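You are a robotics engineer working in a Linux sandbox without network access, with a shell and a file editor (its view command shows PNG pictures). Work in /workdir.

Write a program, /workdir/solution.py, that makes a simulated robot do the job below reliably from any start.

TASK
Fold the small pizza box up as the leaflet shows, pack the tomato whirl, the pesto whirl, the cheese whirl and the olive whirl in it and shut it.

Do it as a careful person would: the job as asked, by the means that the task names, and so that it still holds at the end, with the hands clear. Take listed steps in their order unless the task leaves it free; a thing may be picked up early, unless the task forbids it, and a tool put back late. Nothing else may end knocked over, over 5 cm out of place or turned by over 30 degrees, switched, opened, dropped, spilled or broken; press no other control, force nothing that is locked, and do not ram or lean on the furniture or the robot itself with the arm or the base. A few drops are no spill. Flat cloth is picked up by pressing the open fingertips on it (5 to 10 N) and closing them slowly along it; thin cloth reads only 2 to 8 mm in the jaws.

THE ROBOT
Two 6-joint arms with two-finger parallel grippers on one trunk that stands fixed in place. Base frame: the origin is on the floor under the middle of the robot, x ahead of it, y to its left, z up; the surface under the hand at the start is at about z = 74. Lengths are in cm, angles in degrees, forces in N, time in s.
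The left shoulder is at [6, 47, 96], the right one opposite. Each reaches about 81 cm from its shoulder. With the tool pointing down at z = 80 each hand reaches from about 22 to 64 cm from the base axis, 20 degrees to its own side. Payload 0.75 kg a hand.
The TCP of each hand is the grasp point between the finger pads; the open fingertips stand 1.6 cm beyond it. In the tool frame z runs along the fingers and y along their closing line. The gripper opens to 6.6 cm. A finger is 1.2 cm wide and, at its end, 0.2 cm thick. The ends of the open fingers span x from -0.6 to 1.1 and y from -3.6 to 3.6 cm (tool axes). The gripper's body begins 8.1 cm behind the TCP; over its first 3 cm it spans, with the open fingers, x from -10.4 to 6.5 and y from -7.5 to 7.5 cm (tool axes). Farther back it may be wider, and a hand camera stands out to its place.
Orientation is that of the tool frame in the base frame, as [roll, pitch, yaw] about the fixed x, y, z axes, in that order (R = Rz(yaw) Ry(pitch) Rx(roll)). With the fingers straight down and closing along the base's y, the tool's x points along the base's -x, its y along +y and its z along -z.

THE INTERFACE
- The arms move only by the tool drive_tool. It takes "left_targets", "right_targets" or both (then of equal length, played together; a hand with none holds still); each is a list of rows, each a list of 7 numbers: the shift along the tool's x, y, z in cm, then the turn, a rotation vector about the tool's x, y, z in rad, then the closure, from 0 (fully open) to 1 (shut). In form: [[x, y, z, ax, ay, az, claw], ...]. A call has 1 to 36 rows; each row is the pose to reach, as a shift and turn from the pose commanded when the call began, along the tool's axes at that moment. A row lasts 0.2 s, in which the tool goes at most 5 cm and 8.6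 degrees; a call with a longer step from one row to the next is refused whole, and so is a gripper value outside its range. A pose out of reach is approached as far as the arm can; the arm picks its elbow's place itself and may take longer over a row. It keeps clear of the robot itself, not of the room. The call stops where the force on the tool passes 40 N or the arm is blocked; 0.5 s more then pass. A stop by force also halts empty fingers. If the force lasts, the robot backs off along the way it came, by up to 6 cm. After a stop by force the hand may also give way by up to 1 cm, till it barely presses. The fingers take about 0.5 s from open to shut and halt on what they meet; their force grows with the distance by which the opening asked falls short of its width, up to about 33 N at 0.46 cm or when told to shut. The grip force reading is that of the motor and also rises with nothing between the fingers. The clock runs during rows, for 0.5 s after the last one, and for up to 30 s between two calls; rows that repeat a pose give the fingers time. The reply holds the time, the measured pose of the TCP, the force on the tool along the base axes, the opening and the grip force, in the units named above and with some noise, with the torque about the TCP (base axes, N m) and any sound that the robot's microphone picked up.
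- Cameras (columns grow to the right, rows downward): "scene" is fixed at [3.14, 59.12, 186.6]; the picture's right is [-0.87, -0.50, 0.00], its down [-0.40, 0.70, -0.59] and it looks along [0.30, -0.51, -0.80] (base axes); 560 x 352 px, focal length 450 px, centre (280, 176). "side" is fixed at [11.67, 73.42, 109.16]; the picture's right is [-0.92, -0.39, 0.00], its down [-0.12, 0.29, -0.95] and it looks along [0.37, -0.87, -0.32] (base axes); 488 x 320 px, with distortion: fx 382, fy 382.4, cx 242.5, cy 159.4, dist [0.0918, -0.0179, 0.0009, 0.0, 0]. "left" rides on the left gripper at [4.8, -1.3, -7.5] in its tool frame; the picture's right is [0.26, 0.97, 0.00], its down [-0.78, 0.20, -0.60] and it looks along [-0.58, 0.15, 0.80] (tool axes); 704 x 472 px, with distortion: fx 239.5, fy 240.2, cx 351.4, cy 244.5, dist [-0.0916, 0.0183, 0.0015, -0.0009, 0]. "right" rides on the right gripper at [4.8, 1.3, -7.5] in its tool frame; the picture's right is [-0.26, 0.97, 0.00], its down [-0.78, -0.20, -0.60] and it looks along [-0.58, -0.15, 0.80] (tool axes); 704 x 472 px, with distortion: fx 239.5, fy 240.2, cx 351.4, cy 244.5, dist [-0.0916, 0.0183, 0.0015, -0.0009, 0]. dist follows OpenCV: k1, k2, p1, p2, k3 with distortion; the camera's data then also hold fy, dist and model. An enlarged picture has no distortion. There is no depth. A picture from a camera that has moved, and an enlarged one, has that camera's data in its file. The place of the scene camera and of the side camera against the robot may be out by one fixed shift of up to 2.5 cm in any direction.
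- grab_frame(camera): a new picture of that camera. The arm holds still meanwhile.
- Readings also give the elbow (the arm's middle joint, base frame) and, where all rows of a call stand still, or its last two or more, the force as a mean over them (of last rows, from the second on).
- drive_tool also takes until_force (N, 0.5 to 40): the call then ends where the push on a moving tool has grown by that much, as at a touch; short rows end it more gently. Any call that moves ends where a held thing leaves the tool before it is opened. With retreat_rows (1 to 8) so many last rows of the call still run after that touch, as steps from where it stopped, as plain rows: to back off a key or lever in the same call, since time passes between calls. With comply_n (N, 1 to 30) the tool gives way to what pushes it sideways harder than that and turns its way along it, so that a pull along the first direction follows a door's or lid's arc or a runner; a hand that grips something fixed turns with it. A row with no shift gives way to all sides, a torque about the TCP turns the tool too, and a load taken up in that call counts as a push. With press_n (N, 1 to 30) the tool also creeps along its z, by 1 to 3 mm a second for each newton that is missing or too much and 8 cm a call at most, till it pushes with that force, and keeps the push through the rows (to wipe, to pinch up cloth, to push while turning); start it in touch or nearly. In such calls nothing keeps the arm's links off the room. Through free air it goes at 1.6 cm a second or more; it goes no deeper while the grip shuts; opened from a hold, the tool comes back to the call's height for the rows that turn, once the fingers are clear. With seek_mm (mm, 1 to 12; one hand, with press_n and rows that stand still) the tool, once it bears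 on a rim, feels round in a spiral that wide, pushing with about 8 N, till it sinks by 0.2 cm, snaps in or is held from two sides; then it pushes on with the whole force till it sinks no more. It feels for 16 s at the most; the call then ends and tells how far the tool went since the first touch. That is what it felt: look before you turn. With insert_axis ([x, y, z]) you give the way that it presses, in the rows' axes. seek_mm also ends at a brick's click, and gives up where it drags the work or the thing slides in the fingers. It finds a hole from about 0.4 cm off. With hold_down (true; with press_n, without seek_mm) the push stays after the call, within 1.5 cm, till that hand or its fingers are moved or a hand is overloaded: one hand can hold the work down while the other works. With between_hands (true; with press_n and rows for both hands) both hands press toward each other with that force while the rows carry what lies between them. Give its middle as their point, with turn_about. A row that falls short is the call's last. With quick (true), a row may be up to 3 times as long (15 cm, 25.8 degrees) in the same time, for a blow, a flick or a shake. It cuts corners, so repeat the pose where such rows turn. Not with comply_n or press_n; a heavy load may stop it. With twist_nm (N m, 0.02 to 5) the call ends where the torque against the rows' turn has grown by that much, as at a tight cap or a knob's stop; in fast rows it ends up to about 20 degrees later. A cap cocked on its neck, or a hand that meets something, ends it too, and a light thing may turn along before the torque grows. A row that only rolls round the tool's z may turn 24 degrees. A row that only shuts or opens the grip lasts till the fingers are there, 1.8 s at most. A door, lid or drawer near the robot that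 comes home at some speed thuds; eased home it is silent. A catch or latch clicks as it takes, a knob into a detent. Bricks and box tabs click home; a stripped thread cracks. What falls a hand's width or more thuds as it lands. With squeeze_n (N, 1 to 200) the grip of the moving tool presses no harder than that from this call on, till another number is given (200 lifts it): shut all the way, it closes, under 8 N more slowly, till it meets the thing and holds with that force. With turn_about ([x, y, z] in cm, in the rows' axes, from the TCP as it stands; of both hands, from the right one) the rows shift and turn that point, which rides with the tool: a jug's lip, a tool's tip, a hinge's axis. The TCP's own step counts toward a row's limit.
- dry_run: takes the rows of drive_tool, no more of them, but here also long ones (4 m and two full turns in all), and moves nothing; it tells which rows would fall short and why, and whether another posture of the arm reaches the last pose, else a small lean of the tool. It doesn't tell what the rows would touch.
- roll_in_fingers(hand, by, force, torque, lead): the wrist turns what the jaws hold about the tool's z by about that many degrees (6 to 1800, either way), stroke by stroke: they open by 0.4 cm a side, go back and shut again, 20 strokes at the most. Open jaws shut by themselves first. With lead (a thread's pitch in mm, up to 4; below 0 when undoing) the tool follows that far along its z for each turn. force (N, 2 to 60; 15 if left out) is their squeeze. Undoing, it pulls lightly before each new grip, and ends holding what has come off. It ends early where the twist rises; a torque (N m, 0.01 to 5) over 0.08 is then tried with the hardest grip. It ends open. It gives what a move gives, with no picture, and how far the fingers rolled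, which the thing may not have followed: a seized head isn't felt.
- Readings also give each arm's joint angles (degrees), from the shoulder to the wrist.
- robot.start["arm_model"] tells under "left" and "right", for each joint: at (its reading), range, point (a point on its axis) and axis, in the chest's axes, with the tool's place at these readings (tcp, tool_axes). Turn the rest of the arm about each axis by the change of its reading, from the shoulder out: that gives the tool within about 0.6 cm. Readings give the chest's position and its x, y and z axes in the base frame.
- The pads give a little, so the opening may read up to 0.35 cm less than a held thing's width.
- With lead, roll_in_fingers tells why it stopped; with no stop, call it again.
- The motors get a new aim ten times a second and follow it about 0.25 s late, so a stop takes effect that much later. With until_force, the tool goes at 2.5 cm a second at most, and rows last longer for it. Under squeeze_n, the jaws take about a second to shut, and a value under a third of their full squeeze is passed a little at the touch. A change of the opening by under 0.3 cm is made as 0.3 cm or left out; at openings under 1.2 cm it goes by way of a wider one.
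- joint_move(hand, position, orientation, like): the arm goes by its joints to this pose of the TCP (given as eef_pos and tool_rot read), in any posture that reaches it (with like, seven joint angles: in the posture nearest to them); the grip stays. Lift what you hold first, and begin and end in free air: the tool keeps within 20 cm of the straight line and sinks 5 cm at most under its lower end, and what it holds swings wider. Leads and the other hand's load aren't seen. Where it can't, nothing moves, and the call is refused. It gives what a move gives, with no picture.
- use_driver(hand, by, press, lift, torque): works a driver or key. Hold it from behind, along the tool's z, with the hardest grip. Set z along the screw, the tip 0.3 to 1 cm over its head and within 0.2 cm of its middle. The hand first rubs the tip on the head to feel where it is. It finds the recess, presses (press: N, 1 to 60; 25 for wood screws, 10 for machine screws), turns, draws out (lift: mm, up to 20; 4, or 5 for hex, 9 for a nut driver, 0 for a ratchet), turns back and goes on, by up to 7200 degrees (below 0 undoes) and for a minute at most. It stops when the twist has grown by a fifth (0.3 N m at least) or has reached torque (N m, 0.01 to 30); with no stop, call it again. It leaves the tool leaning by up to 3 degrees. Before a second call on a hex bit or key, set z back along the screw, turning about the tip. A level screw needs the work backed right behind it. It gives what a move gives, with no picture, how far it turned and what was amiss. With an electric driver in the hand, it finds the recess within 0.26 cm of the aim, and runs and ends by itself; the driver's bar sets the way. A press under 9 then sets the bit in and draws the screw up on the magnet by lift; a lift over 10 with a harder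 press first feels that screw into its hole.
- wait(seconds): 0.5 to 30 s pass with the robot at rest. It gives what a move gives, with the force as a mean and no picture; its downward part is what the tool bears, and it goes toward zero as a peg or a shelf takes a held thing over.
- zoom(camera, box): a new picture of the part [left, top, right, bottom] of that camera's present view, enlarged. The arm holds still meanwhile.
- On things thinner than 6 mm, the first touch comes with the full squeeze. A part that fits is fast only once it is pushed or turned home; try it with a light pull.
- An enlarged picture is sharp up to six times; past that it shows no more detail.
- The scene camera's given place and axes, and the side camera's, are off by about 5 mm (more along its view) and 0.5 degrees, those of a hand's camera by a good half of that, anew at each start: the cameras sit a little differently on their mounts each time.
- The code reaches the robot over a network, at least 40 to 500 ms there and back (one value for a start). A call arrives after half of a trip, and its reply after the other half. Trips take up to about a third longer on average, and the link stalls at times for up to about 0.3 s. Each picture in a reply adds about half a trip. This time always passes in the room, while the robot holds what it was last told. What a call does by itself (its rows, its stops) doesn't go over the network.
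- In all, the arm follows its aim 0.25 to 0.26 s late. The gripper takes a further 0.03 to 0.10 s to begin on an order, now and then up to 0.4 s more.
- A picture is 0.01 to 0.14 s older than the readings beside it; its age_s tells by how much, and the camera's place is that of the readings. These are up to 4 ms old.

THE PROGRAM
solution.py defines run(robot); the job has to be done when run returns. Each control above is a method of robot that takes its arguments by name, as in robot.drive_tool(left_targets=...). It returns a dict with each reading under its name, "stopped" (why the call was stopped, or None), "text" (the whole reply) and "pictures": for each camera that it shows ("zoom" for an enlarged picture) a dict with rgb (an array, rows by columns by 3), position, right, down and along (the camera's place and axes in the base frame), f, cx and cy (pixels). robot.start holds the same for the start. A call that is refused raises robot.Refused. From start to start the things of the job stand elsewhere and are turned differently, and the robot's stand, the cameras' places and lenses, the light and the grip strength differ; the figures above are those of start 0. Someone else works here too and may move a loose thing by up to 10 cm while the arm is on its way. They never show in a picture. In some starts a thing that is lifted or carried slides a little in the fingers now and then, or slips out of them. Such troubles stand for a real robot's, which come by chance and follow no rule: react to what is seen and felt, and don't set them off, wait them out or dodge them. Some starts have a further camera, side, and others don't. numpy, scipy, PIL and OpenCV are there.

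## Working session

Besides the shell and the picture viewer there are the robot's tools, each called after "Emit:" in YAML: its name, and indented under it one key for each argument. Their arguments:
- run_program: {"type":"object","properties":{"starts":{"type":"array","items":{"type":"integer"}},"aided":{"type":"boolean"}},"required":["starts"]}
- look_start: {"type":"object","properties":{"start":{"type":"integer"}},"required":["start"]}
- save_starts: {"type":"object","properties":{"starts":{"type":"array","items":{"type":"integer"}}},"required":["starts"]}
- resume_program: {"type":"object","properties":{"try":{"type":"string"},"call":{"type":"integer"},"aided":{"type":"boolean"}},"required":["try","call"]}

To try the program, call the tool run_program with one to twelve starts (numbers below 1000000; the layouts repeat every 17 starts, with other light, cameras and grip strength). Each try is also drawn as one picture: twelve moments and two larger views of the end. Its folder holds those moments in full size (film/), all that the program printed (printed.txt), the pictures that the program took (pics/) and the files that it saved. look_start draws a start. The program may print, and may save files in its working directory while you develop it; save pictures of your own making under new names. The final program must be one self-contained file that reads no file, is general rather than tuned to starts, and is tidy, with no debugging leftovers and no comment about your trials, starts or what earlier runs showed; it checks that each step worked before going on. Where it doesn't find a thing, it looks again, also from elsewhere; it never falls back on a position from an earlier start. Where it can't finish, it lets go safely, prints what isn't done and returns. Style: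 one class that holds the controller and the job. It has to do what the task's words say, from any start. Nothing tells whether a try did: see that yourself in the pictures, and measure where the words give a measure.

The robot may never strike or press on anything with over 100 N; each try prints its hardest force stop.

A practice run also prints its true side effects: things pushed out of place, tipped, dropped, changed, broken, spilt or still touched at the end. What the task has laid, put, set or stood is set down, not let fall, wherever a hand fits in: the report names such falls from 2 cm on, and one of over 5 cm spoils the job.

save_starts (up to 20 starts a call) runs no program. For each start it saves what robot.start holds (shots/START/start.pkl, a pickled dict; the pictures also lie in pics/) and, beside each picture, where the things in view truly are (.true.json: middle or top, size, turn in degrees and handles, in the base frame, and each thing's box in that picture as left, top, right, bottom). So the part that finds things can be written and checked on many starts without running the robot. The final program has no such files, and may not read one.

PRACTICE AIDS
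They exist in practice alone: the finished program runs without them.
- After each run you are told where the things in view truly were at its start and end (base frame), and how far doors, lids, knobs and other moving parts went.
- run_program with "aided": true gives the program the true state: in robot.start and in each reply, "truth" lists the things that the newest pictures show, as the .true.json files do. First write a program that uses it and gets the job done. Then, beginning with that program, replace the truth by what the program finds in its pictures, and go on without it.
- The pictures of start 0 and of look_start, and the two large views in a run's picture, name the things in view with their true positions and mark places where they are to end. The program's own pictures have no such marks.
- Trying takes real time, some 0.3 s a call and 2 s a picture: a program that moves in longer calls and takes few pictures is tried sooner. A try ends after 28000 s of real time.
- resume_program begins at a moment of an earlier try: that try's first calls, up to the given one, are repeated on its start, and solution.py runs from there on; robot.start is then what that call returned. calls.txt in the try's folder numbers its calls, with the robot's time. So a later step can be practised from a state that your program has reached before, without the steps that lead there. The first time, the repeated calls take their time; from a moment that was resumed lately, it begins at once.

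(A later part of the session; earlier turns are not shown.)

```bash
cd /workdir && cat p0_head.py p1_arm.py p2_box.py
```

```text
"""Fold the small pizza box as its leaflet shows, pack the four whirls in it and shut it.

Lengths are in cm, angles in degrees and forces in N. The box frame has its origin under the
middle of the base, x toward the right side wall, y toward the lid and z up.
"""
import re
from types import SimpleNamespace

import cv2
import numpy as np
from scipy.spatial.transform import Rotation

HANDS = ("left", "right")
UP = np.array([0.0, 0.0, 1.0])
DOWN = np.diag([-1.0, 1.0, -1.0])

# The gripper and the arm.
OPEN = 6.6
TIP = np.array([0.3, 0.0, 1.6])
FINGER = np.array([[1.56, 1.37, -1.4], [0.99, -0.02, 1.6], [-0.01, -0.03, 1.6], [-1.04, 0.23, -1.4]])
BODY = np.array([[0, 7.5, -8.1], [0, -7.5, -8.1], [6.5, 0, -7], [-10.4, 0, -8.1], [-6, 0, -8.1], [0, 0, -8.1]])
JOINTS = [0, 1, 3, 4, 5, 6]
STICTION = np.array([0.16, 1.08, 0.5, 0.18, 0.28, 0.2])
WEIGHT, WEIGHT_BEHIND = 9.5, 18.4
STIFFNESS = np.array([230.0, 205.0, 300.0, 36.0, 108.0, 36.0])

# The blank: name, parent, a point of the crease, the way out from it, and the right half's outline.
CARD = 0.3
SPINE = [
    ("base", None, (0, 0), (0, 1), [(8.15, -8.65), (8.15, 8.65)]),
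    ("front", "base", (0, -8.65), (0, -1), [(8.3, -8.65), (8.3, -13.75)]),
    ("top", "front", (0, -13.75), (0, -1), [(7.9, -13.75), (7.9, -14.5)]),
    ("inner", "top", (0, -14.5), (0, -1),
     [(7.9, -14.5), (7.6, -19.5), (6.2, -19.5), (6.1, -19.8), (2.9, -19.8), (2.8, -19.5)]),
    ("back", "base", (0, 8.65), (0, 1), [(8.15, 8.65), (8.15, 13.75)]),
    ("lid", "back", (0, 13.75), (0, 1), [(7.7, 13.75), (7.7, 14.35), (7.7, 29.3), (7.7, 30.05)]),
    ("flap", "lid", (0, 30.05), (0, 1), [(7.15, 30.05), (6.05, 34.35)]),
]
PAIRS = [
    ("side", "base", (8.15, 0), (1, 0), [(8.15, -8.33), (13.25, -8.33), (13.25, 8.33), (8.15, 8.33)]),
    ("front ear", "side", (10.8, -8.33), (0, -1),
     [(8.44, -8.33), (13.1, -8.33), (13.1, -12.4), (12.1, -14.35), (8.44, -14.35)]),
    ("back ear", "side", (10.8, 8.33), (0, 1),
     [(8.44, 8.33), (13.1, 8.33), (13.1, 12.15), (12.1, 14.15), (8.44, 14.15)]),
    ("wing", "lid", (7.7, 22), (1, 0),
     [(7.7, 14.35), (8.7, 14.6), (9.6, 15.35), (10.8, 16.8), (12, 19.1), (12, 27.75), (7.7, 29.3)]),
]
SLOT = [(2.65, -8.33), (6.35, -8.33), (6.35, -7.87), (2.65, -7.87)]
SIDES = {"right": 1, "left": -1}

# The whirls, the height at which the tray bears them, and their places in the box.
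WHIRL_RADIUS, WHIRL_HEIGHT, TRAY = 2.6, 2.2, 0.4
PLACES = [(2.3, 2.5), (-3.9, 2.5), (2.3, -3.7), (-3.9, -3.7)]

# What is estimated: each arm's joint offsets, the box's place and turn, and the angle of each crease.
OFFSETS = {"left": slice(0, 6), "right": slice(6, 12)}
PLACE, TURN, FOLDS = slice(12, 15), slice(15, 18), slice(18, 33)


class Stuck(Exception):
    """A step could not be done."""


class PizzaBoxJob:
    def __init__(self, robot):
        self.robot = robot
        self.reading = robot.start
        self.random = np.random.default_rng(0)
        self.state = np.zeros(FOLDS.stop)
        self.state[PLACE] = 40, 10, 74
        self.spread = np.diag(np.r_[[1.5, 1.5, 1.5, 2.5, 3, 3.5] * 2, 30, 30, 0.3, 0.1, 0.1, 90, [0.2] * 15] ** 2)
        self.build_blank()
        self.arms = {hand: self.build_arm(hand) for hand in HANDS}
        for hand in HANDS:
            self.resume(hand)

    # ------------------------------------------------------------------ geometry

    @staticmethod
    def rot(axis, degrees=1.0):
        return cv2.Rodrigues(np.radians(np.asarray(axis, float) * degrees))[0]

    @staticmethod
    def rotvec(matrix):
        return Rotation.from_matrix(matrix).as_rotvec(degrees=True)

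    @staticmethod
    def unit(vector):
        return vector / (np.linalg.norm(vector, axis=-1, keepdims=True) + 1e-9)

    @staticmethod
    def wrap(degrees):
        return (degrees + 180) % 360 - 180

    def pointing(self, yaw, lean=0.0, toward=0.0):
        """Fingers down and turned by yaw, then leant so that the tips point toward an azimuth."""
        return self.rot(self.rot(UP, toward) @ [0, -1, 0], lean) @ self.rot(UP, yaw) @ DOWN

    # ------------------------------------------------------------------ the arms

    def build_arm(self, hand):
        model = self.reading["arm_model"][hand]
        chest, axes = np.array(self.reading["chest position"]), np.array(self.reading["chest axes"])
        return SimpleNamespace(
            zero=np.array(model["at"])[JOINTS],
            limits=np.array(model["range"])[JOINTS].T,
            points=np.array(model["point"])[JOINTS] @ axes + chest,
            axes=self.unit(np.array(model["axis"])[JOINTS] @ axes),
            tcp=np.array(model["tcp"]) @ axes + chest,
            frame=Rotation.from_matrix((np.array(model["tool_axes"]) @ axes).T).as_matrix(),
            gap=OPEN, mount=np.zeros(6), cast=None, held=None)

    def joints(self, hand):
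        return np.array(self.reading[hand + "_joint angles"], float)[JOINTS]

    def forward(self, hand, joints):
        """The fingertips' middle, the tool's axes, and each joint's point and axis."""
        arm = self.arms[hand]
        turn, shift, points, axes = np.eye(3), np.zeros(3), [], []
        for point, axis, angle in zip(arm.points, arm.axes, joints - arm.zero):
            points.append(turn @ point + shift)
            axes.append(turn @ axis)
            turn = turn @ self.rot(axis, angle)
            shift = points[-1] - turn @ point
        frame = turn @ arm.frame
        return turn @ arm.tcp + shift + frame @ TIP, frame, np.array(points), np.array(axes)

    def inverse(self, hand, tip, frame, seed, margin=0.0):
        """The joint readings at which the hand truly has this pose, and by how much they miss it."""
        low, high = self.arms[hand].limits
        offsets, joints = self.state[OFFSETS[hand]], np.array(seed, float)
        for _ in range(40):
            at, axes_now, points, axes = self.forward(hand, joints + offsets)
            error = np.r_[tip - at, 0.35 * self.rotvec(frame @ axes_now.T)]
            if np.abs(error).max() < 2e-3:
                break
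            slope = np.c_[np.radians(np.cross(axes, at - points)), 0.35 * axes].T
            step = slope.T @ np.linalg.solve(slope @ slope.T + 1e-4 * np.eye(6), error)
            joints = np.clip(joints + step * min(1, 17 / np.abs(step).max()), low + margin, high - margin)
        return joints, np.linalg.norm(error)

    def posture(self, hand, goal):
        """Joint angles for a pose, found afresh, and by how much they miss it."""
        arm = self.arms[hand]
        seed = np.array([0.0, 20, 70, 0, 85, 0])
        bearing = [np.degrees(np.arctan2(*(point - arm.points[0])[1::-1]))
                   for point in (self.forward(hand, seed)[0], goal.tip - 20 * goal.frame[:, 2])]
        seed[0] = np.sign(arm.axes[0, 2]) * self.wrap(bearing[1] - bearing[0])
        return min((self.inverse(hand, goal.tip, goal.frame, seed + [0, 0, 0, 0, 0, roll], 3) for roll in (0, 110, -110)),
                   key=lambda found: round(found[1], 1))

    def strain(self, hand, goals):
        """How awkward a path is: the worst miss, and else how near the wrist comes to the end of its roll."""
        joints, worst = self.posture(hand, goals[0])[0], 0
        for goal in goals:
            joints, miss = self.inverse(hand, goal.tip, goal.frame, joints, 3)
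            worst = max(worst, 100 * miss + abs(joints[5]))
        return worst

    def pose(self, hand):
        """Where the fingertips' middle and the tool's axes truly are."""
        return self.forward(hand, self.joints(hand) + self.state[OFFSETS[hand]])[:2]

    def opening(self, hand):
        return self.reading[hand + "_opening"]

    @staticmethod
    def goal(tip=None, frame=None, gap=None, push=(0, 0, 0), finger=0.0, rest=0):
        """A pose and opening to reach, the force to exert there at this place along the jaws, and rows to stay."""
        return SimpleNamespace(tip=tip, frame=frame, gap=gap, push=np.array(push, float), finger=finger, rest=rest)

    def lead(self, hand, joints, wrench=np.zeros(6)):
        """How far the soft joints must be told ahead to bear the hand and exert this force and torque."""
        tip, frame, points, axes = self.forward(hand, joints + self.state[OFFSETS[hand]])
        wrench = wrench + WEIGHT * np.r_[UP, np.cross(UP, WEIGHT_BEHIND * frame[:, 2])]
        return np.degrees(np.c_[np.cross(axes, tip - points), axes] @ wrench / 100 / STIFFNESS)

    def resume(self, hand):
        """Take up an arm that has been told to stay where it is."""
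        arm = self.arms[hand]
        arm.aim, arm.sense, arm.load, arm.gain = self.joints(hand), np.zeros(6), np.zeros(6), 0.8
        tip, frame = self.forward(hand, arm.aim + 0.75 * self.lead(hand, arm.aim))[:2]
        arm.sent = tip - frame @ TIP, frame

    def plan(self, hand, goals, step, turn, hold):
        """Rows of joint angles, with the lead that the soft and sticky joints need to get there."""
        arm = self.arms[hand]
        offsets = self.state[OFFSETS[hand]]
        joints, sense, load, gap = arm.aim, arm.sense, arm.load, arm.gap
        tip, frame = self.forward(hand, joints + offsets)[:2]
        rows, before = [], joints + self.lead(hand, joints, load)
        for goal in goals:
            end_tip = tip if goal.tip is None else np.array(goal.tip, float)
            end_frame = frame if goal.frame is None else goal.frame
            end_gap = gap if goal.gap is None else goal.gap
            swing = self.rotvec(end_frame @ frame.T)
            end_load = np.r_[goal.push, np.cross(end_frame[:, 1] * goal.finger, goal.push)]
            count = int(np.ceil(max(1, np.linalg.norm(end_tip - tip) / step, np.linalg.norm(swing) / turn,
                                    np.linalg.norm(end_load[:3] - load[:3]) / 5)))
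            for part in np.arange(1, count + 1) / count:
                at = tip + part * (end_tip - tip)
                wrench = load + part * (end_load - load)
                reached, miss = self.inverse(hand, at, self.rot(swing, part) @ frame, joints)
                if miss > 0.5:
                    raise Stuck(f"the {hand} hand can't reach {np.round(at, 1)}")
                lead = self.lead(hand, reached, wrench)
                sense = np.clip(sense + (reached + lead - before) / 0.15, -1, 1)
                joints, before = reached, reached + lead
                rows.append(SimpleNamespace(aim=joints, sense=sense, load=wrench, gap=gap + part * (end_gap - gap),
                                            joints=before + STICTION * sense))
            rows += rows[-1:] * goal.rest
            tip, frame, gap, load = end_tip, end_frame, end_gap, end_load
        rows += rows[-1:] * max(hold, int(gap != arm.gap))
        gaps = [arm.gap] + [row.gap for row in rows]
        return [SimpleNamespace(**{**vars(row), "gap": late}) for row, late in zip(rows, gaps)]

    def steps(self, hand, rows):
        """The tool poses to command for these rows, none too far from the one before."""
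        queue, (last_tcp, last_frame) = [], self.arms[hand].sent
        for row in rows:
            tip, frame = self.forward(hand, row.joints)[:2]
            shift, swing = tip - frame @ TIP - last_tcp, self.rotvec(frame @ last_frame.T)
            count = int(np.ceil(max(1, np.linalg.norm(shift) / 4.8, np.linalg.norm(swing) / 8.3)))
            for part in np.arange(1, count + 1) / count:
                queue.append((last_tcp + part * shift, self.rot(swing, part) @ last_frame, row))
            last_tcp, last_frame = queue[-1][:2]
        return queue

    def move(self, hand, *goals, step=2.5, turn=6.0, hold=0, carrying=False, **options):
        """Go through the goals. False if the hand was stopped on the way or lost what it was carrying."""
        arm = self.arms[hand]
        queue = self.steps(hand, self.plan(hand, goals, step, turn, hold))
        while queue:
            chunk, (origin, axes) = queue[:36], arm.sent
            rows = [np.r_[(tcp - origin) @ axes, np.radians(self.rotvec(axes.T @ frame)),
                          np.clip(1 - row.gap / OPEN, 0, 1)].tolist() for tcp, frame, row in chunk]
            self.reading = self.robot.drive_tool(**{hand + "_targets": rows}, **options)
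            stopped = self.reading["stopped"]
            number = re.search(r"row (\d+)", stopped or "")
            done = min(int(number.group(1)), len(chunk)) if number else len(chunk)
            (tcp, frame, row), queue = chunk[done - 1], queue[done:]
            arm.sent, arm.aim, arm.sense, arm.load, arm.gap = (tcp, frame), row.aim, row.sense, row.load, row.gap
            if stopped:
                self.resume(hand)
                if carrying or "left the tool" not in stopped:
                    return False
                queue = self.steps(hand, [row] + [entry[2] for entry in queue])
        return "out of reach" not in self.reading["text"]

    def settle(self, hand, tip, frame=None, gap=None, within=0.2, **options):
        """Reach a pose in free air exactly, and learn what pose the arm was truly told."""
        arm, goals = self.arms[hand], []
        if frame is not None:
            change = self.posture(hand, self.goal(tip, frame))[0] - arm.aim
            start, count = self.pose(hand)[0], int(abs(change[5]) / 60)
            for part in np.arange(1, count + 1) / (count + 1):
                midway = self.forward(hand, arm.aim + part * change + self.state[OFFSETS[hand]])[1]
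                goals.append(self.goal(start + part * (tip - start), midway))
        for _ in range(3):
            if not self.move(hand, *goals, self.goal(tip, frame, gap), turn=8, **options):
                return False
            goals = []
            (aimed, aimed_frame), (now, now_frame) = (self.forward(hand, q)[:2] for q in (arm.aim, self.joints(hand)))
            miss, arm.aim = np.linalg.norm(now - aimed), self.joints(hand)
            if miss > 3:
                return False
            tcp, sent = arm.sent
            turned = self.rot(self.rotvec(now_frame @ aimed_frame.T), arm.gain) @ sent
            arm.sent, arm.gain = (tcp + (sent - turned) @ TIP + arm.gain * (now - aimed), turned), max(0.7 * arm.gain, 0.4)
            if miss < within:
                break
        return True
    # ------------------------------------------------------------------ the box

    def build_blank(self):
        """The panels, a map of which one covers each spot of the flat blank, and points along their edges."""
        panels = [(name, parent, crease, out, np.array(half + [(-x, y) for x, y in half[::-1]], float))
                  for name, parent, crease, out, half in SPINE]
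        for side, sign in SIDES.items():
            flip = np.array([sign, 1.0])
            panels += [(f"{side} {name}", f"{side} side" if parent == "side" else parent, flip * crease, flip * out,
                        flip * outline) for name, parent, crease, out, outline in PAIRS]
        self.index = {panel[0]: i for i, panel in enumerate(panels)}
        self.parent = [self.index.get(panel[1], -1) for panel in panels]
        self.crease = np.array([[*panel[2], CARD / 2] for panel in panels])
        self.outward = np.array([[*panel[3], 0.0] for panel in panels])
        self.hinge = np.cross(self.outward, UP)
        self.carried = np.zeros((len(panels), len(panels)), bool)
        self.sheet = np.full((1200, 600), -1, np.int16)
        for i, panel in enumerate(panels):
            cv2.fillPoly(self.sheet, [np.round((panel[4] + [15, 22]) * 320).astype(np.int32)], i, shift=4)
            if i:
                self.carried[i] = self.carried[self.parent[i]]
                self.carried[i, i] = True
        loops = [(i, panel[4], 1) for i, panel in enumerate(panels)]
        loops += [(0, np.array(SLOT) * [sign, 1], -1) for sign in SIDES.values()]
        rows = []
        for i, corners, solid in loops:
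            following = np.roll(corners, -1, 0)
            way = solid * np.sign(np.sum(corners[:, 0] * following[:, 1] - corners[:, 1] * following[:, 0]))
            for start, end in zip(corners, following):
                length, along = np.linalg.norm(end - start), self.unit(end - start)
                out, count = way * np.array([along[1], -along[0]]), round(length / 0.7)
                for k in range(count):
                    point = start + (k + 0.5) / count * (end - start)
                    other = self.panel_at(point + 0.08 * out)
                    fold = -1 if other < 0 else other if self.parent[other] == i else i if self.parent[i] == other else -1
                    rows.append([i, fold, *point, 0, *along, 0, *out, 0, length / count])
        rows = np.array(rows)
        self.rim = SimpleNamespace(panel=rows[:, 0].astype(int), fold=rows[:, 1].astype(int), point=rows[:, 2:5],
                                   along=rows[:, 5:8], out=rows[:, 8:11], length=rows[:, 11])

    def panel_at(self, flat):
        cell = np.clip(np.round((flat[..., :2] + [15, 22]) * 20), 0, [599, 1199]).astype(int)
        return self.sheet[cell[..., 1], cell[..., 0]]

    def panel_frames(self, state):
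        """The turn and shift that take each panel from the flat blank to its place in the room."""
        roll, pitch, yaw = state[TURN]
        turns, shifts = [self.rot([roll, pitch, 0]) @ self.rot(UP, yaw)], [state[PLACE]]
        for i, angle in list(enumerate(state[FOLDS]))[1:]:
            parent = self.parent[i]
            turns.append(turns[parent] @ self.rot(self.hinge[i], angle))
            shifts.append(shifts[parent] + (turns[parent] - turns[i]) @ self.crease[i])
        return np.array(turns), np.array(shifts)

    @property
    def yaw(self):
        return self.state[TURN][2]

    def way(self, x, y, z=0.0):
        """A direction of the box frame in the room."""
        return self.rot(UP, self.yaw) @ [x, y, z]

    def spot(self, x, y, z=0.0):
        """A point of the box frame in the room."""
        return self.state[PLACE] + self.way(x, y, z)

    def placed(self, name, flat, angles=()):
        """Where a point of a panel is, and how the panel is turned, were these creases at these angles."""
        state = self.state.copy()
        for crease, angle in dict(angles).items():
            state[FOLDS.start + self.index[crease]] = angle
        turns, shifts = self.panel_frames(state)
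        turn = turns[self.index[name]]
        return turn @ [*flat, CARD / 2] + shifts[self.index[name]], turn

    def angle(self, *names):
        return sum(self.state[FOLDS][self.index[name]] for name in names)

    def expect(self, name, angle, doubt):
        """Forget what was seen of a crease."""
        i = FOLDS.start + self.index[name]
        self.state[i] = angle
        self.spread[i], self.spread[:, i] = 0, 0
        self.spread[i, i] = doubt ** 2

    def disturb(self, shift=1.0, turn=4.0, folds=0.7):
        """Allow for the box having been touched."""
        self.spread += np.diag(np.r_[np.zeros(12), shift, shift, 0, 0, 0, turn, 0, [folds] * 14] ** 2)
```

```bash
cd /workdir && cat p3_see.py p5_pack.py p9_tail.py dev.py
```

```text
    # ------------------------------------------------------------------ seeing

    def take(self, hand):
        """A new picture of a hand's camera."""
        return self.prepare(hand, self.robot.grab_frame(camera=hand)["pictures"][hand])

    def prepare(self, hand, picture):
        """A picture's colours and its camera's place on the tool."""
        joints = self.joints(hand)
        tip, frame = self.forward(hand, joints)[:2]
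        axes = Rotation.from_matrix(np.array([picture[key] for key in ("right", "down", "along")]).T).as_matrix()
        logs = np.log(cv2.GaussianBlur(picture["rgb"].astype(np.float32), (0, 0), 0.7) + 6)
        view = SimpleNamespace(
            hand=hand, joints=joints, rgb=picture["rgb"], gap=self.opening(hand), size=np.array(logs.shape[1::-1]),
            seat=(np.array(picture["position"]) - tip) @ frame + TIP, sight=frame.T @ axes,
            focal=np.array([picture["f"], picture.get("fy") or picture["f"]]),
            centre=np.array([picture["cx"], picture["cy"]], float),
            lens=np.zeros(5) if picture.get("dist") is None else np.array(picture["dist"], float),
            light=logs.mean(2), warm=logs[..., 0] - logs[..., 2])
        arm = self.arms[hand]
        if arm.cast is None:
            arm.cast = np.clip(np.median(view.warm[-60:, np.r_[:90, -90:0]]), -0.15, 0.15)
        view.warm -= arm.cast
        view.card = np.clip((view.warm - np.interp(view.light, np.log([190, 230]), [0.12, 0.03])) / 0.1, 0, 1)
        view.fingers = self.own_fingers(view)
        view.free = 1 - cv2.dilate(self.dark_parts(view) | view.fingers, np.ones((7, 7)))
        view.layers = np.dstack([view.light, view.warm, view.card, view.free]).astype(np.float32)
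        return view

    @staticmethod
    def dark_parts(view):
        """Broad, dark and colourless patches: the arms and the tray."""
        dark = ((np.abs(cv2.blur(view.warm, (3, 3))) < 0.17) & (view.light < np.log(95))).astype(np.uint8)
        dark = cv2.morphologyEx(dark, cv2.MORPH_OPEN, np.ones((3, 3)))
        dark = cv2.morphologyEx(dark, cv2.MORPH_CLOSE, np.ones((5, 5)))
        count, patches = cv2.connectedComponents(dark)
        broad = np.zeros(count, np.uint8)
        broad[np.unique(patches[cv2.morphologyEx(dark, cv2.MORPH_OPEN, np.ones((15, 15))) > 0])] = 1
        return broad[patches]

    def own_fingers(self, view):
        mask = np.zeros(view.light.shape, np.uint8)
        camera = self.on_tool(view, self.arms[view.hand].mount)
        for sign in (1, -1):
            outer, first, second, inner = self.project(view, camera, (FINGER + [0, view.gap / 2, 0]) * [1, sign, 1])
            wedge = [first + 700 * self.unit(outer - first), first, second, second + 700 * self.unit(inner - second)]
            cv2.fillConvexPoly(mask, np.round(wedge).astype(np.int32), 1)
        held = self.arms[view.hand].held
        if held is not None:
            cv2.fillConvexPoly(mask, cv2.convexHull(np.round(self.project(view, camera, held)).astype(np.int32)), 1)
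        return mask

    def on_tool(self, view, mount):
        return view.seat + mount[:3], self.rot(mount[3:]) @ view.sight

    def camera(self, view, state):
        """Where the camera truly was, its axes, and the points and axes of the joints that carried it."""
        tip, frame, points, axes = self.forward(view.hand, view.joints + state[OFFSETS[view.hand]])
        seat, sight = self.on_tool(view, self.arms[view.hand].mount)
        return tip + frame @ (seat - TIP), frame @ sight, points, axes

    @staticmethod
    def project(view, camera, points):
        local = (points - camera[0]) @ camera[1]
        depth = np.maximum(local[..., 2], 0.05)
        x, y = local[..., 0] / depth, local[..., 1] / depth
        k1, k2, p1, p2, k3 = view.lens
        r = np.minimum(x * x + y * y, 6)
        bent = [x * k + 2 * p1 * x * y + p2 * (r + 2 * x * x), y * k + p1 * (r + 2 * y * y) + 2 * p2 * x * y]
        return np.stack(bent, -1) * view.focal + view.centre

    @staticmethod
    def sample(layer, pixels):
        pixels = np.clip(pixels, -9, 9999).astype(np.float32)
        return cv2.remap(layer, pixels[..., 0], pixels[..., 1], cv2.INTER_LINEAR)

    def find_mount(self, view):
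        """How the camera sits on the hand, from the outlines of the two open fingers."""
        points, tangents = [], []
        for sign in (1, -1):
            corners = (FINGER + [0, view.gap / 2, 0]) * [1, sign, 1]
            for start, end, count in zip(corners, corners[1:], (10, 4, 10)):
                points += [start + (k + 1) / (count + 1) * (end - start) for k in range(count)]
                tangents += [sign * (end - start)] * count
        points, tangents = np.array(points), np.array(tangents)
        grey, doubt, best = np.exp(view.light), np.array([0.35, 0.35, 0.45, 0.3, 0.3, 0.3]), (-1, None)
        for attempt in range(8):
            mount = self.random.normal(0, doubt) * (attempt > 0)
            for reach in (20, 14, 8, 5, 3, 2):
                pixels = self.project(view, self.on_tool(view, mount), points)
                along = self.unit(self.project(view, self.on_tool(view, mount), points + 0.01 * tangents) - pixels)
                normal, steps = along[:, ::-1] * [-1, 1], np.arange(-reach, reach + 0.1, 0.25)
                profile = self.sample(grey, pixels[:, None] + steps[:, None] * normal[:, None])
                rise = (profile[:, 4:] - profile[:, :-4]) / (profile[:, :-4] + 20)
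                miss, strength = steps[2:-2][rise.argmax(1)], np.clip(rise.max(1) / 0.15, 0, 1)
                slope = np.array([((self.project(view, self.on_tool(view, mount + 0.01 * unit), points) - pixels)
                                   * normal).sum(1) * 100 for unit in np.eye(6)]).T
                step = np.zeros(6)
                for _ in range(4):
                    weight = strength / (1 + ((slope @ step - miss) / (0.3 * reach)) ** 2)
                    step = np.linalg.solve(slope.T @ (slope * weight[:, None]) + np.diag(doubt ** -2),
                                           slope.T @ (weight * miss) - mount / doubt ** 2)
                mount = mount + step
            best = max(best, (weight.mean(), mount), key=lambda fit: fit[0])
        return best

    def edges(self, view, state, panels, reach):
        """Where these panels' edges should show, and how much like an edge the picture is across each."""
        rim, camera = self.rim, self.camera(view, state)
        turns, shifts = self.panel_frames(state)
        eye = np.einsum("pij,pi->pj", turns, camera[0] - shifts)
        face = CARD * (eye[:, 2] > CARD / 2)
        fold = np.where(rim.fold >= 0, state[FOLDS][rim.fold], 0)
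        i = np.flatnonzero(panels[rim.panel] & ((rim.fold < 0) | (fold > 25)))
        own = rim.panel[i]
        inset = face[own] / 2 * np.tan(np.radians(np.clip(fold[i], 0, 130)) / 2)
        flat = rim.point[i] + face[own, None] * UP - inset[:, None] * rim.out[i]
        points = np.einsum("nij,nj->ni", turns[own], flat) + shifts[own]
        pixels = self.project(view, camera, points)
        local = (points[None] - shifts[:, None]) @ turns - eye[:, None]
        part = (face - eye[:, 2])[:, None] / (local[..., 2] + 1e-9)
        hidden = self.panel_at(eye[:, None] + part[..., None] * local) == np.arange(len(turns))[:, None]
        hidden &= (part > 0) & ((1 - part) * np.linalg.norm(points - camera[0], axis=1) > 0.25)
        shown = ~hidden.any(0) & ((pixels > 4) & (pixels < view.size - 5)).all(1)
        if shown.sum() < 2:
            return None
        i, own, points, pixels = i[shown], own[shown], points[shown], pixels[shown]
        moves = np.stack([self.project(view, camera, points + 0.01 * unit) - pixels for unit in np.eye(3)], 2) * 100
        along = np.einsum("nij,njk,nk->ni", moves, turns[own], rim.along[i]) * rim.length[i, None]
        normal = self.unit(along)[:, ::-1] * [1, -1]
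        slope = np.einsum("ni,nij->nj", normal, moves)
        outward = np.sign(np.einsum("nj,njk,nk->n", slope, turns[own], rim.out[i]))[:, None]
        normal, slope, steps = normal * outward, slope * outward, np.arange(-reach - 3, reach + 4)
        line = pixels[:, None] + steps[:, None] * normal[:, None]
        profile = sum(self.sample(view.layers, line + k * along[:, None]) for k in (-0.3, 0, 0.3)) / 3
        change = np.linalg.norm(profile[:, 2:, :2] - profile[:, :-2, :2], axis=2) / 0.1
        middle = change[:, 2:-2]
        peak = np.clip(middle / (np.maximum(change[:, 1:-3], change[:, 3:-1]) + 1e-6), 0, 1) ** 4
        free = np.minimum(profile[:, :-6, 3], profile[:, 6:, 3]) > 0.99
        like = middle ** 2 / (1 + middle ** 2) * peak * (0.1 + 0.9 * profile[:, :-6, 2]) * free
        return SimpleNamespace(own=own, points=points, pixels=pixels, slope=slope, like=like, steps=steps[3:-3],
                               weight=np.clip(np.linalg.norm(along, axis=1) / 10, 0, 1), free=free[:, reach],
                               crease=rim.fold[i] >= 0, camera=camera, turns=turns, shifts=shifts)

    def agreement(self, view, state, panels, blur=1.5):
        """The evidence for these panels being there, and how much of their edges is in view."""
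        edges = self.edges(view, state, panels, int(2 * blur) + 1)
        if edges is None:
            return 0.0, 0.0
        found = (edges.like * np.exp(-0.5 * (edges.steps / blur) ** 2)).max(1)
        weight = edges.weight * edges.free * np.where(edges.crease, 0.3, 1)
        return (weight * (found - 0.3)).sum(), weight.sum()

    def refine(self, view, state, panels, blurs):
        """Pull the model's edges onto the picture's, against what was known before."""
        prior = information = np.linalg.inv(self.spread)
        for blur in blurs:
            edges = self.edges(view, state, panels, int(2.5 * blur) + 1)
            if edges is None:
                break
            odds = edges.like * np.exp(-0.5 * (edges.steps / blur) ** 2)
            total = odds.sum(1) + 1e-9
            miss = odds @ edges.steps / total
            scatter = odds @ edges.steps ** 2 / total - miss ** 2
            weight = 0.3 * edges.weight * total / (total + 0.3) / (scatter + 0.15 * blur ** 2 + 1)

            def swing(pivots, axes):
                arms = np.cross(edges.points[:, None] - pivots, edges.slope[:, None])
                return np.radians((arms * axes).sum(2))

            creases = np.einsum("pij,pj->pi", edges.turns, self.crease) + edges.shifts
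            hinges = np.einsum("pij,pj->pi", edges.turns, self.hinge)
            slope = np.zeros((len(miss), len(state)))
            slope[:, OFFSETS[view.hand]] = -swing(*edges.camera[2:])
            slope[:, PLACE] = edges.slope
            slope[:, TURN] = swing(state[PLACE], np.eye(3))
            slope[:, FOLDS] = swing(creases, hinges) * self.carried[edges.own]
            step = np.zeros(len(state))
            for _ in range(3):
                robust = weight / (1 + ((slope @ step - miss) / (blur + 0.5)) ** 2)
                information = slope.T @ (slope * robust[:, None]) + prior
                step = np.linalg.solve(information, slope.T @ (robust * miss) + prior @ (self.state - state))
            state = state + step
        return state, information

    def surprise(self, state):
        change = state - self.state
        return change @ np.linalg.solve(self.spread, change)

    def fit(self, view, starts=()):
        """Update the estimate from a picture. False if the box isn't found where it is expected."""
        doubts = np.sqrt(np.diag(self.spread)[FOLDS])
        loose = doubts > 6
        firm = ~self.carried[:, loose].any(1)
        everything = np.ones(len(loose), bool)
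        if not len(starts):
            root = np.linalg.cholesky(self.spread)
            starts = [self.state + root @ self.random.normal(0, 1.2, len(root)) * (k > 0) for k in range(10)]
        fits = []
        for k, start in enumerate(starts):
            start = np.r_[start[:FOLDS.start], self.state[FOLDS]]
            state = self.refine(view, start, firm, (16, 12, 9, 6, 4, 3, 2))[0]
            evidence, amount = self.agreement(view, state, firm)
            fits.append((evidence - 0.3 * self.surprise(state), state))
            if k >= 1 and max(fit[0] for fit in fits) > max(0.45 * amount, 25):
                break
        state = max(fits, key=lambda fit: fit[0])[1]
        for _ in range(2 if loose.sum() > 1 else 1):
            for i in np.flatnonzero(loose):
                later = loose & self.carried[:, i] & (np.arange(len(loose)) != i)
                panels = self.carried[:, i] & ~self.carried[:, later].any(1)
                mean = self.state[FOLDS][i]
                angles = np.arange(-40 if i in self.ears else 0, min(mean + 4 * doubts[i], 180), 2.5)
                scores = []
                for angle in angles:
                    state[FOLDS.start + i] = angle
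                    odd = np.log1p(((angle - mean) / doubts[i]) ** 2)
                    scores.append(self.agreement(view, state, panels, 2.5)[0] - 0.5 * odd)
                state[FOLDS.start + i] = angles[np.argmax(scores)]
        state, information = self.refine(view, state, everything, (3, 2.5, 2, 1.5, 1.2))
        evidence, amount = self.agreement(view, state, everything)
        self.last_fit = state, evidence, amount, self.surprise(state)
        if evidence < max(8, 0.15 * amount):
            return False
        self.state, self.spread = state, np.linalg.inv(information)
        return True

    @property
    def ears(self):
        return [i for name, i in self.index.items() if name.endswith("ear")]

    def candidates(self, view, reach, swing):
        """Likely places of the box around the expected one, by the card's colour in and around its outline."""
        upright = np.r_[self.state[:12], 0, 0, self.state[PLACE][2], 0, 0, 0, self.state[FOLDS]]
        turns, shifts = self.panel_frames(upright)
        rim, pick = self.rim, np.flatnonzero(self.rim.fold < 0)[::3]
        points, signs = [], []
        for offset in (-1.2, 1.2):
            flat, own = rim.point[pick] + offset * rim.out[pick], rim.panel[pick]
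            placed = np.einsum("nij,nj->ni", turns[own], flat) + shifts[own]
            keep = (self.panel_at(flat) < 0) & (placed[:, 2] < shifts[0][2] + 1) if offset > 0 else own >= 0
            points.append(placed[keep])
            signs.append(np.full(keep.sum(), -np.sign(offset) / max(keep.sum(), 1)))
        points, signs = np.vstack(points), np.concatenate(signs)
        card = view.card * np.clip((0.95 - view.warm) / 0.15, 0, 1)
        layer = cv2.GaussianBlur(((2 * card - 1) * view.free).astype(np.float32), (0, 0), 3)
        grid = np.arange(-reach, reach + 0.1, 1.5)
        places = np.stack(np.meshgrid(grid, grid, [0.0]), -1).reshape(-1, 3) + [*self.state[PLACE][:2], 0]
        camera, found = self.camera(view, self.state), []
        for yaw in self.yaw + np.arange(-swing, swing + 0.1, 6):
            pixels = self.project(view, camera, points @ self.rot(UP, yaw).T + places[:, None])
< truncated 49 characters > signs
            found.append((scores.max(), *places[scores.argmax(), :2], yaw))
        starts = []
        for _, x, y, yaw in sorted(found, reverse=True)[:8]:
            starts.append(self.state.copy())
            starts[-1][[PLACE.start, PLACE.start + 1, TURN.stop - 1]] = x, y, yaw
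        return starts

    def look(self, hand):
        """Look at the box from where the hand is; if it has been moved, search for it."""
        view = self.take(hand)
        self.spread[OFFSETS[hand], OFFSETS[hand]] += np.diag([0.1, 0.1, 0.15, 0.3, 0.3, 0.2]) ** 2
        self.disturb(0.05, 0.2, 0.1)
        if self.fit(view):
            return True
        self.disturb(8, 20)
        return self.fit(view, self.candidates(view, 12, 36))

    def find_box(self):
        """Calibrate both cameras and find the flat blank."""
        views = [self.prepare(hand, self.reading["pictures"][hand]) for hand in HANDS]
        for view in views:
            self.arms[view.hand].mount = self.find_mount(view)[1]
        self.state[TURN] = 0, 0, 180
        view = self.prepare("left", self.reading["pictures"]["left"])
        return self.fit(view, self.candidates(view, 27, 177))


    def from_above(self, view, middle, reach, height, pitch):
        """A picture laid on a level plane: the plane's points, their log colours, and which ones are in view."""
        grid = np.arange(-reach, reach + 0.01, pitch)
        plane = np.stack(np.broadcast_arrays(middle[0] + grid[:, None], middle[1] + grid, height), -1)
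        pixels = self.project(view, self.camera(view, self.state), plane)
        logs = np.log(self.sample(cv2.GaussianBlur(view.rgb.astype(np.float32), (0, 0), 0.7), pixels) + 6)
        return plane, logs, self.sample(1.0 - view.fingers, pixels) > 0.99

    def whirls(self, view, middle, reach):
        """The whirls around a point, best first: round, golden things with a rim and a spiral."""
        plane, logs, shown = self.from_above(view, middle, reach + 4, self.state[PLACE][2] + TRAY + WHIRL_HEIGHT, 0.15)
        shown = cv2.erode(shown.astype(np.float32), np.ones((5, 5)))
        x, y = np.mgrid[-28:29, -28:29] * 0.15
        radius, bearing = np.hypot(x, y), np.arctan2(y, x)

        def mean(layer, low, high, wave=1):
            ring = (radius >= low) & (radius < high)
            return (cv2.filter2D(layer * shown, -1, ring * wave / ring.sum())
                    / np.maximum(cv2.filter2D(shown, -1, ring / ring.sum()), 0.7))

        down, across = np.gradient(cv2.GaussianBlur(logs, (0, 0), 0.7), axis=(0, 1))
        energy = (down ** 2 + across ** 2).sum(2) + 0.04 ** 2
        straight, slanted = (down ** 2 - across ** 2).sum(2) / energy, 2 * (down * across).sum(2) / energy
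        spiral, rim = (mean(straight, low, high, np.cos(2 * bearing)) + mean(slanted, low, high, np.sin(2 * bearing))
                       for low, high in ((0.6, 2.2), (2.3, 2.9)))
        golden = np.clip(logs[..., :2].mean(2) - logs[..., 2] - 0.7 * self.arms[view.hand].cast, 0, 1)
        inner = mean(golden, 0, 2.5)
        score = (0.4 * spiral + 0.6 * rim + 0.5 * (inner - mean(golden, 3.4, 4.2))) * np.clip(inner / 0.4, 0, 1)
        found = []
        peaks = (score == cv2.dilate(score, np.ones((41, 41)))) & (score > 0.55)
        for i, j in np.argwhere(peaks[26:-26, 26:-26]) + 26:
            colours = logs[i - 11:i + 12, j - 11:j + 12].mean((0, 1))
            weight = np.maximum(score[i - 2:i + 3, j - 2:j + 3] - 0.9 * score[i, j], 0)[..., None]
            found.append(SimpleNamespace(top=(plane[i - 2:i + 3, j - 2:j + 3] * weight).sum((0, 1)) / weight.sum(), score=score[i, j],
                                         red=colours[0] - colours[1], light=colours[:2].mean()))
        return sorted(found, key=lambda whirl: -whirl.score)

    # ------------------------------------------------------------------ packing

    def in_box(self, point):
        return (point - self.state[PLACE]) @ self.rot(UP, self.yaw)

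    def bearing(self, hand, point):
        return np.degrees(np.arctan2(*(point - self.arms[hand].points[0])[1::-1]))

    def leaning(self, tip, toward, lean, gap=None):
        """The hand leant toward an azimuth, with level jaws and its camera underneath."""
        return self.goal(tip, self.pointing(toward, lean, toward), gap)

    def lean_for(self, tip, toward, least=0):
        """The smallest lean at which the right hand reaches a point with room to spare."""
        beyond = tip + self.rot(UP, self.bearing("right", tip)) @ [2, 0, 0]
        for lean in range(least, 55, 5):
            if self.posture("right", self.leaning(beyond, toward, lean))[1] < 0.1:
                return lean
        return 55

    def clearance(self, goal):
        """How far the gripper's body stays from the box in a pose."""
        turns, shifts = self.panel_frames(self.state)
        card = np.einsum("nij,nj->ni", turns[self.rim.panel], self.rim.point) + shifts[self.rim.panel]
        return np.linalg.norm((goal.tip + (BODY - TIP) @ goal.frame.T)[:, None] - card, axis=2).min()

    def carry(self, *tips, toward, lean, **options):
        goals = [self.leaning(tip, toward, self.lean_for(tip, toward, lean)) for tip in tips]
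        return self.move("right", *goals, carrying=True, **options) and self.opening("right") > 4.2

    def pick(self, top, toward, lean):
        """Take up the whirl that was seen here. False if it isn't in the jaws afterwards."""
        for _ in range(4):
            goal = self.leaning(top + 6 * UP, toward, self.lean_for(top + 6 * UP, toward, lean), OPEN)
            self.settle("right", goal.tip, goal.frame, OPEN, within=0.4)
            seen = [whirl.top for whirl in self.whirls(self.take("right"), top, 12)]
            if not seen:
                return False
            expected, top = top, min(seen, key=lambda point: np.linalg.norm(point - top))
            if np.linalg.norm(top - expected) < 1.5:
                break
        frame = self.pointing(toward, lean, toward)
        self.settle("right", top + 1.2 * UP, frame)
        self.move("right", self.goal(top - 1.6 * UP), step=0.8)
        self.move("right", self.goal(gap=0), hold=7, squeeze_n=4)
        self.note('grip', 'right')
        ring = np.array([self.rot(UP, angle) @ [WHIRL_RADIUS + 0.4, 0, 0] for angle in range(0, 360, 30)])
        self.arms["right"].held = np.vstack([ring + 1.9 * UP, ring - 0.9 * UP]) @ frame + TIP
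        return 4.4 < self.opening("right") < 5.7 and self.carry(top + 5.5 * UP, toward=toward, lean=lean)

    def put(self, place, toward, lean):
        """Set the whirl in the jaws down at a place in the box. False if it was lost on the way."""
        for _ in range(3):
            above = self.spot(*place, 7.5)
            if not (self.carry(above, toward=self.yaw + toward, lean=lean) and self.look("right")):
                return False
            if np.linalg.norm(self.spot(*place, 7.5) - above) < 1.5:
                break
        self.settle("right", self.spot(*place, 6.5), self.pointing(self.yaw + toward, lean, self.yaw + toward))
        down = self.move("right", self.goal(self.spot(*place, 2.5)), self.goal(self.spot(*place, 0.9)), step=0.8, hold=1, carrying=True)
        self.note('put', 'right')
        self.arms["right"].gap = self.opening("right")
        self.move("right", self.goal(gap=6.1, rest=3), self.goal(self.spot(*place, 3.5)), self.goal(self.spot(*place, 14), gap=OPEN), step=1.5)
        self.disturb(0.3, 1)
        return down

    def survey(self, point, reach):
        """Look down on a point from well above, and give the whirls around it."""
        toward = self.bearing("right", point)
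        tip = np.r_[point[:2], self.state[PLACE][2] + 21]
        goal = self.leaning(tip, toward, self.lean_for(tip, toward), OPEN)
        self.settle("right", goal.tip, goal.frame, OPEN, within=2)
        return self.whirls(self.take("right"), point, reach)

    def pack(self):
        toward = -135
        for place in PLACES:
            loose = [w for w in self.survey(np.array([42, -34, 74.]), 28) if np.abs(self.in_box(w.top)[:2]).max() > 8]
            key = {4: lambda w: -w.red, 3: lambda w: w.red + 0.4 * w.light}.get(len(loose), lambda w: -w.light)
            top = min(loose, key=key).top
            radial = self.bearing("right", top)
            lean = max(self.lean_for(self.spot(*place, 7.5), self.yaw + toward), self.lean_for(top + 6 * UP, radial))
            turns = [turn for turn in radial + np.arange(-90, 91, 15) if self.lean_for(top + 6 * UP, turn, lean) == lean]
            turn = max(turns, key=lambda turn: min(self.clearance(self.leaning(top - 1.6 * UP, turn, lean)), 6)
                       - abs(self.wrap(turn - self.yaw - toward)) / 60)
            print('lean', lean, 'turn', turn)
            if self.pick(top, turn, lean):
                self.carry(self.spot(-15, 26, 9), self.spot(-14, 8, 8), toward=self.yaw + toward, lean=lean)
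                self.note('way', 'right')
                self.put(place, toward, lean)
            self.arms["right"].held = None
            self.look("right")
            self.whirls(self.take("right"), self.spot(0, 0), 9)
            self.move("right", self.goal(self.spot(*place, 21)))

def run(robot):
    PizzaBoxJob(robot).run()
import os,sys,pickle,time,traceback
os.environ.setdefault('OPENBLAS_NUM_THREADS','1')
from job import *
np.set_printoptions(suppress=True,precision=2,linewidth=220)
NM={'front wall':'front','wall top':'top','inner wall':'inner','back wall':'back','lid flap':'flap','right lid wing':'right wing','left lid wing':'left wing'}
def short(n): return ''.join(w[0] for w in n.split()) if ' ' in n else n[:2]
class Link:
    def __init__(s,r,n=0): s.r=r; s.start=r.start; s.n=n; s.T={}; s.fresh={}; s.note(r.start); s.Refused=r.Refused
    def note(s,o):
        s.fresh={}
        for t in o.get('truth',[]):
            n=t['name'].replace('small pizza box','').strip(); s.fresh[NM.get(n,n) or 'box']=t
        s.T.update(s.fresh)
    def __getattr__(s,k):
        f=getattr(s.r,k)
        def g(**a):
            o=f(**a); s.n+=1; s.note(o)
            ex=[l[:170] for l in o['text'].split('\n') if not l.startswith(('left_','right_','time_s','chest','left joints','right joints','stops so far'))]
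            if ex and k=='drive_tool': print('   !!',s.n,[e[:110] for e in ex])
            return o
        return g
class Dev(PizzaBoxJob):
    def __init__(s,robot,state=None):
        if not isinstance(robot,Off): sys.stdout=open('log.txt','w',buffering=1)
        if state:
            s.__dict__.update(pickle.load(open(state if state[0]=='/' else '/workdir/runs/'+state,'rb'))); s.robot=Link(robot,s.calls); s.robot.T={**s.T,**s.robot.T}; s.build_blank()
            for a in s.arms.values(): a.gain=getattr(a,'gain',.9); a.held=getattr(a,'held',None)
        else: super().__init__(Link(robot))
        s.dump=True
    def save(s,name):
        s.calls=s.robot.n; s.T=s.robot.T; s.reading={k:v for k,v in s.reading.items() if k!='pictures'}
        pickle.dump({k:v for k,v in s.__dict__.items() if k not in('robot','sheet')},open(name+'.pkl','wb')); print('SAVED',name,'at call',s.calls)
    def tr(s,fresh=False):
        T=s.robot.fresh if fresh else s.robot.T; b=T.get('box')
        return (f"{b['centre'][0]},{b['centre'][1]},{b['yaw']%360:.0f} {b['tilt'] or ''} " if b else '')+' '.join(f"{short(n)}={t['now']:.0f}" for n,t in T.items() if 'now' in t and abs(t['now'])>1.5 and n in s.robot.fresh)
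    def draw(s,view,state):
        im=view.rgb.copy(); e=s.edges(view,state,np.ones(15,bool),3)
        if e:
            for uv,l,f in zip(e.pixels,e.like.max(1),e.free):
                if f: cv2.circle(im,tuple(np.round(uv*8).astype(int)),10,(0,255,0) if l>.35 else (255,0,0),-1,cv2.LINE_AA,3)
        return im
    def fit(s,view,starts=()):
        pri=(s.state.copy(),s.spread.copy()); t=time.time(); ok=super().fit(view,starts); st,ev,am,su=s.last_fit; T=s.robot.fresh
        b=s.robot.T.get('box'); e=f"({st[12]-b['centre'][0]:.1f},{st[13]-b['centre'][1]:.1f},{s.wrap(st[17]-b['yaw']):.0f})" if b else ''
        sd=np.sqrt(np.diag(s.spread))
        a=' '.join(f"{short(n)}={st[18+i]:.0f}"+(f"/{T[n]['now']:.0f}" if n in T else '')+(f"~{sd[18+i]:.0f}" if sd[18+i]>4 else '') for n,i in s.index.items() if i and(pri[1][18+i,18+i]>36 or(n in T and abs(T[n]['now']-st[18+i])>4)))
        print(f" {s.robot.n} look {view.hand[0]} {'ok' if ok else 'FAIL'} {ev:.0f}/{am:.0f} s{su:.0f} box {st[12]:.1f},{st[13]:.1f},{st[17]:.0f} err{e} {a}")
        if s.dump:
            cv2.imwrite(f'v{s.robot.n:03d}.jpg',s.draw(view,st)[:,:,::-1])
            pickle.dump((pri,starts,{k:v for k,v in s.reading.items() if k!='pictures'},view.hand,{h:a.mount for h,a in s.arms.items()},T),open(f'v{s.robot.n:03d}.pk','wb'))
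        return ok
    def snap(s,name,p=None,r=10,cam='side'):
        if not hasattr(s,'cams'): s.cams={}
        if cam not in s.cams: s.cams[cam]={k:v for k,v in s.robot.grab_frame(camera=cam)['pictures'][cam].items()}
        c=s.cams[cam]; d=(s.spot(0,0,3) if p is None else p)-c['position']; z=d@c['along']; u=c['cx']+c['f']*(d@c['right'])/z; v=c['cy']+c['f']*(d@c['down'])/z; w=c['f']*r/z; H,W=c['rgb'].shape[:2]
        o=s.robot.zoom(camera=cam,box=[int(x) for x in np.clip([u-1.5*w,v-w,u+1.5*w,v+w],0,[W,H,W,H])]); cv2.imwrite(name+'.png',o['pictures']['zoom']['rgb'][:,:,::-1])
def guard(f):
    def run(robot):
        try: f(robot)
        except Exception as e: print(''.join(l for l in traceback.format_exc().splitlines(True) if '^^' not in l and '~~' not in l)[-700:])
    return run
class Off:
    offline=1; Refused=Exception
    def __init__(s,n):
        import json
        s.start=pickle.load(open(f'/workdir/shots/{n}/start.pkl','rb')); s.start['truth']=[t for c in s.start['pictures'] for t in json.load(open(f'/workdir/shots/{n}/pics/000_{c}.true.json'))['things']]
def note(s,tag,h,job=None):
    tip,R=s.pose(h); a=s.arms[h]; aim=s.forward(h,a.aim+s.state[OFFSETS[h]])[0]; w=s.opening(h); B=s.rot(UP,s.yaw)
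    print(f"   {s.robot.n} {tag} {h[0]} at {(tip-s.state[PLACE])@B} err {(tip-aim)@B} w {w}/{a.gap:.1f} gf {s.reading[h+'_grip_force']:.0f} F {np.round(s.reading[h+'_force']).astype(int)} | {s.tr()}")
Dev.note=note

def whirls(s,view,middle,reach):
    F=PizzaBoxJob.whirls(s,view,middle,reach); W={k[:3]:np.array(t['centre']) for k,t in s.robot.T.items() if 'whirl' in k}; o=[]; im=view.rgb.copy()
    for f in F:
        k=min(W,key=lambda k:np.linalg.norm((W[k]-f.top)[:2])) if W else ''
        o.append(f"{k} {f.score:.2f} {np.round((f.top-(W[k] if W else 0))[:2],1)}")
        a=np.linspace(0,6.28,24); 
        for uv in s.project(view,s.camera(view,s.state),f.top+2.6*np.c_[np.cos(a),np.sin(a),0*a]): cv2.circle(im,tuple(np.round(uv).astype(int)),1,(0,255,255),-1)
    print(f" {s.robot.n} whirls",' | '.join(o))
    if s.dump: cv2.imwrite(f'w{s.robot.n:03d}.jpg',im[:,:,::-1])
    return F
Dev.whirls=whirls
```

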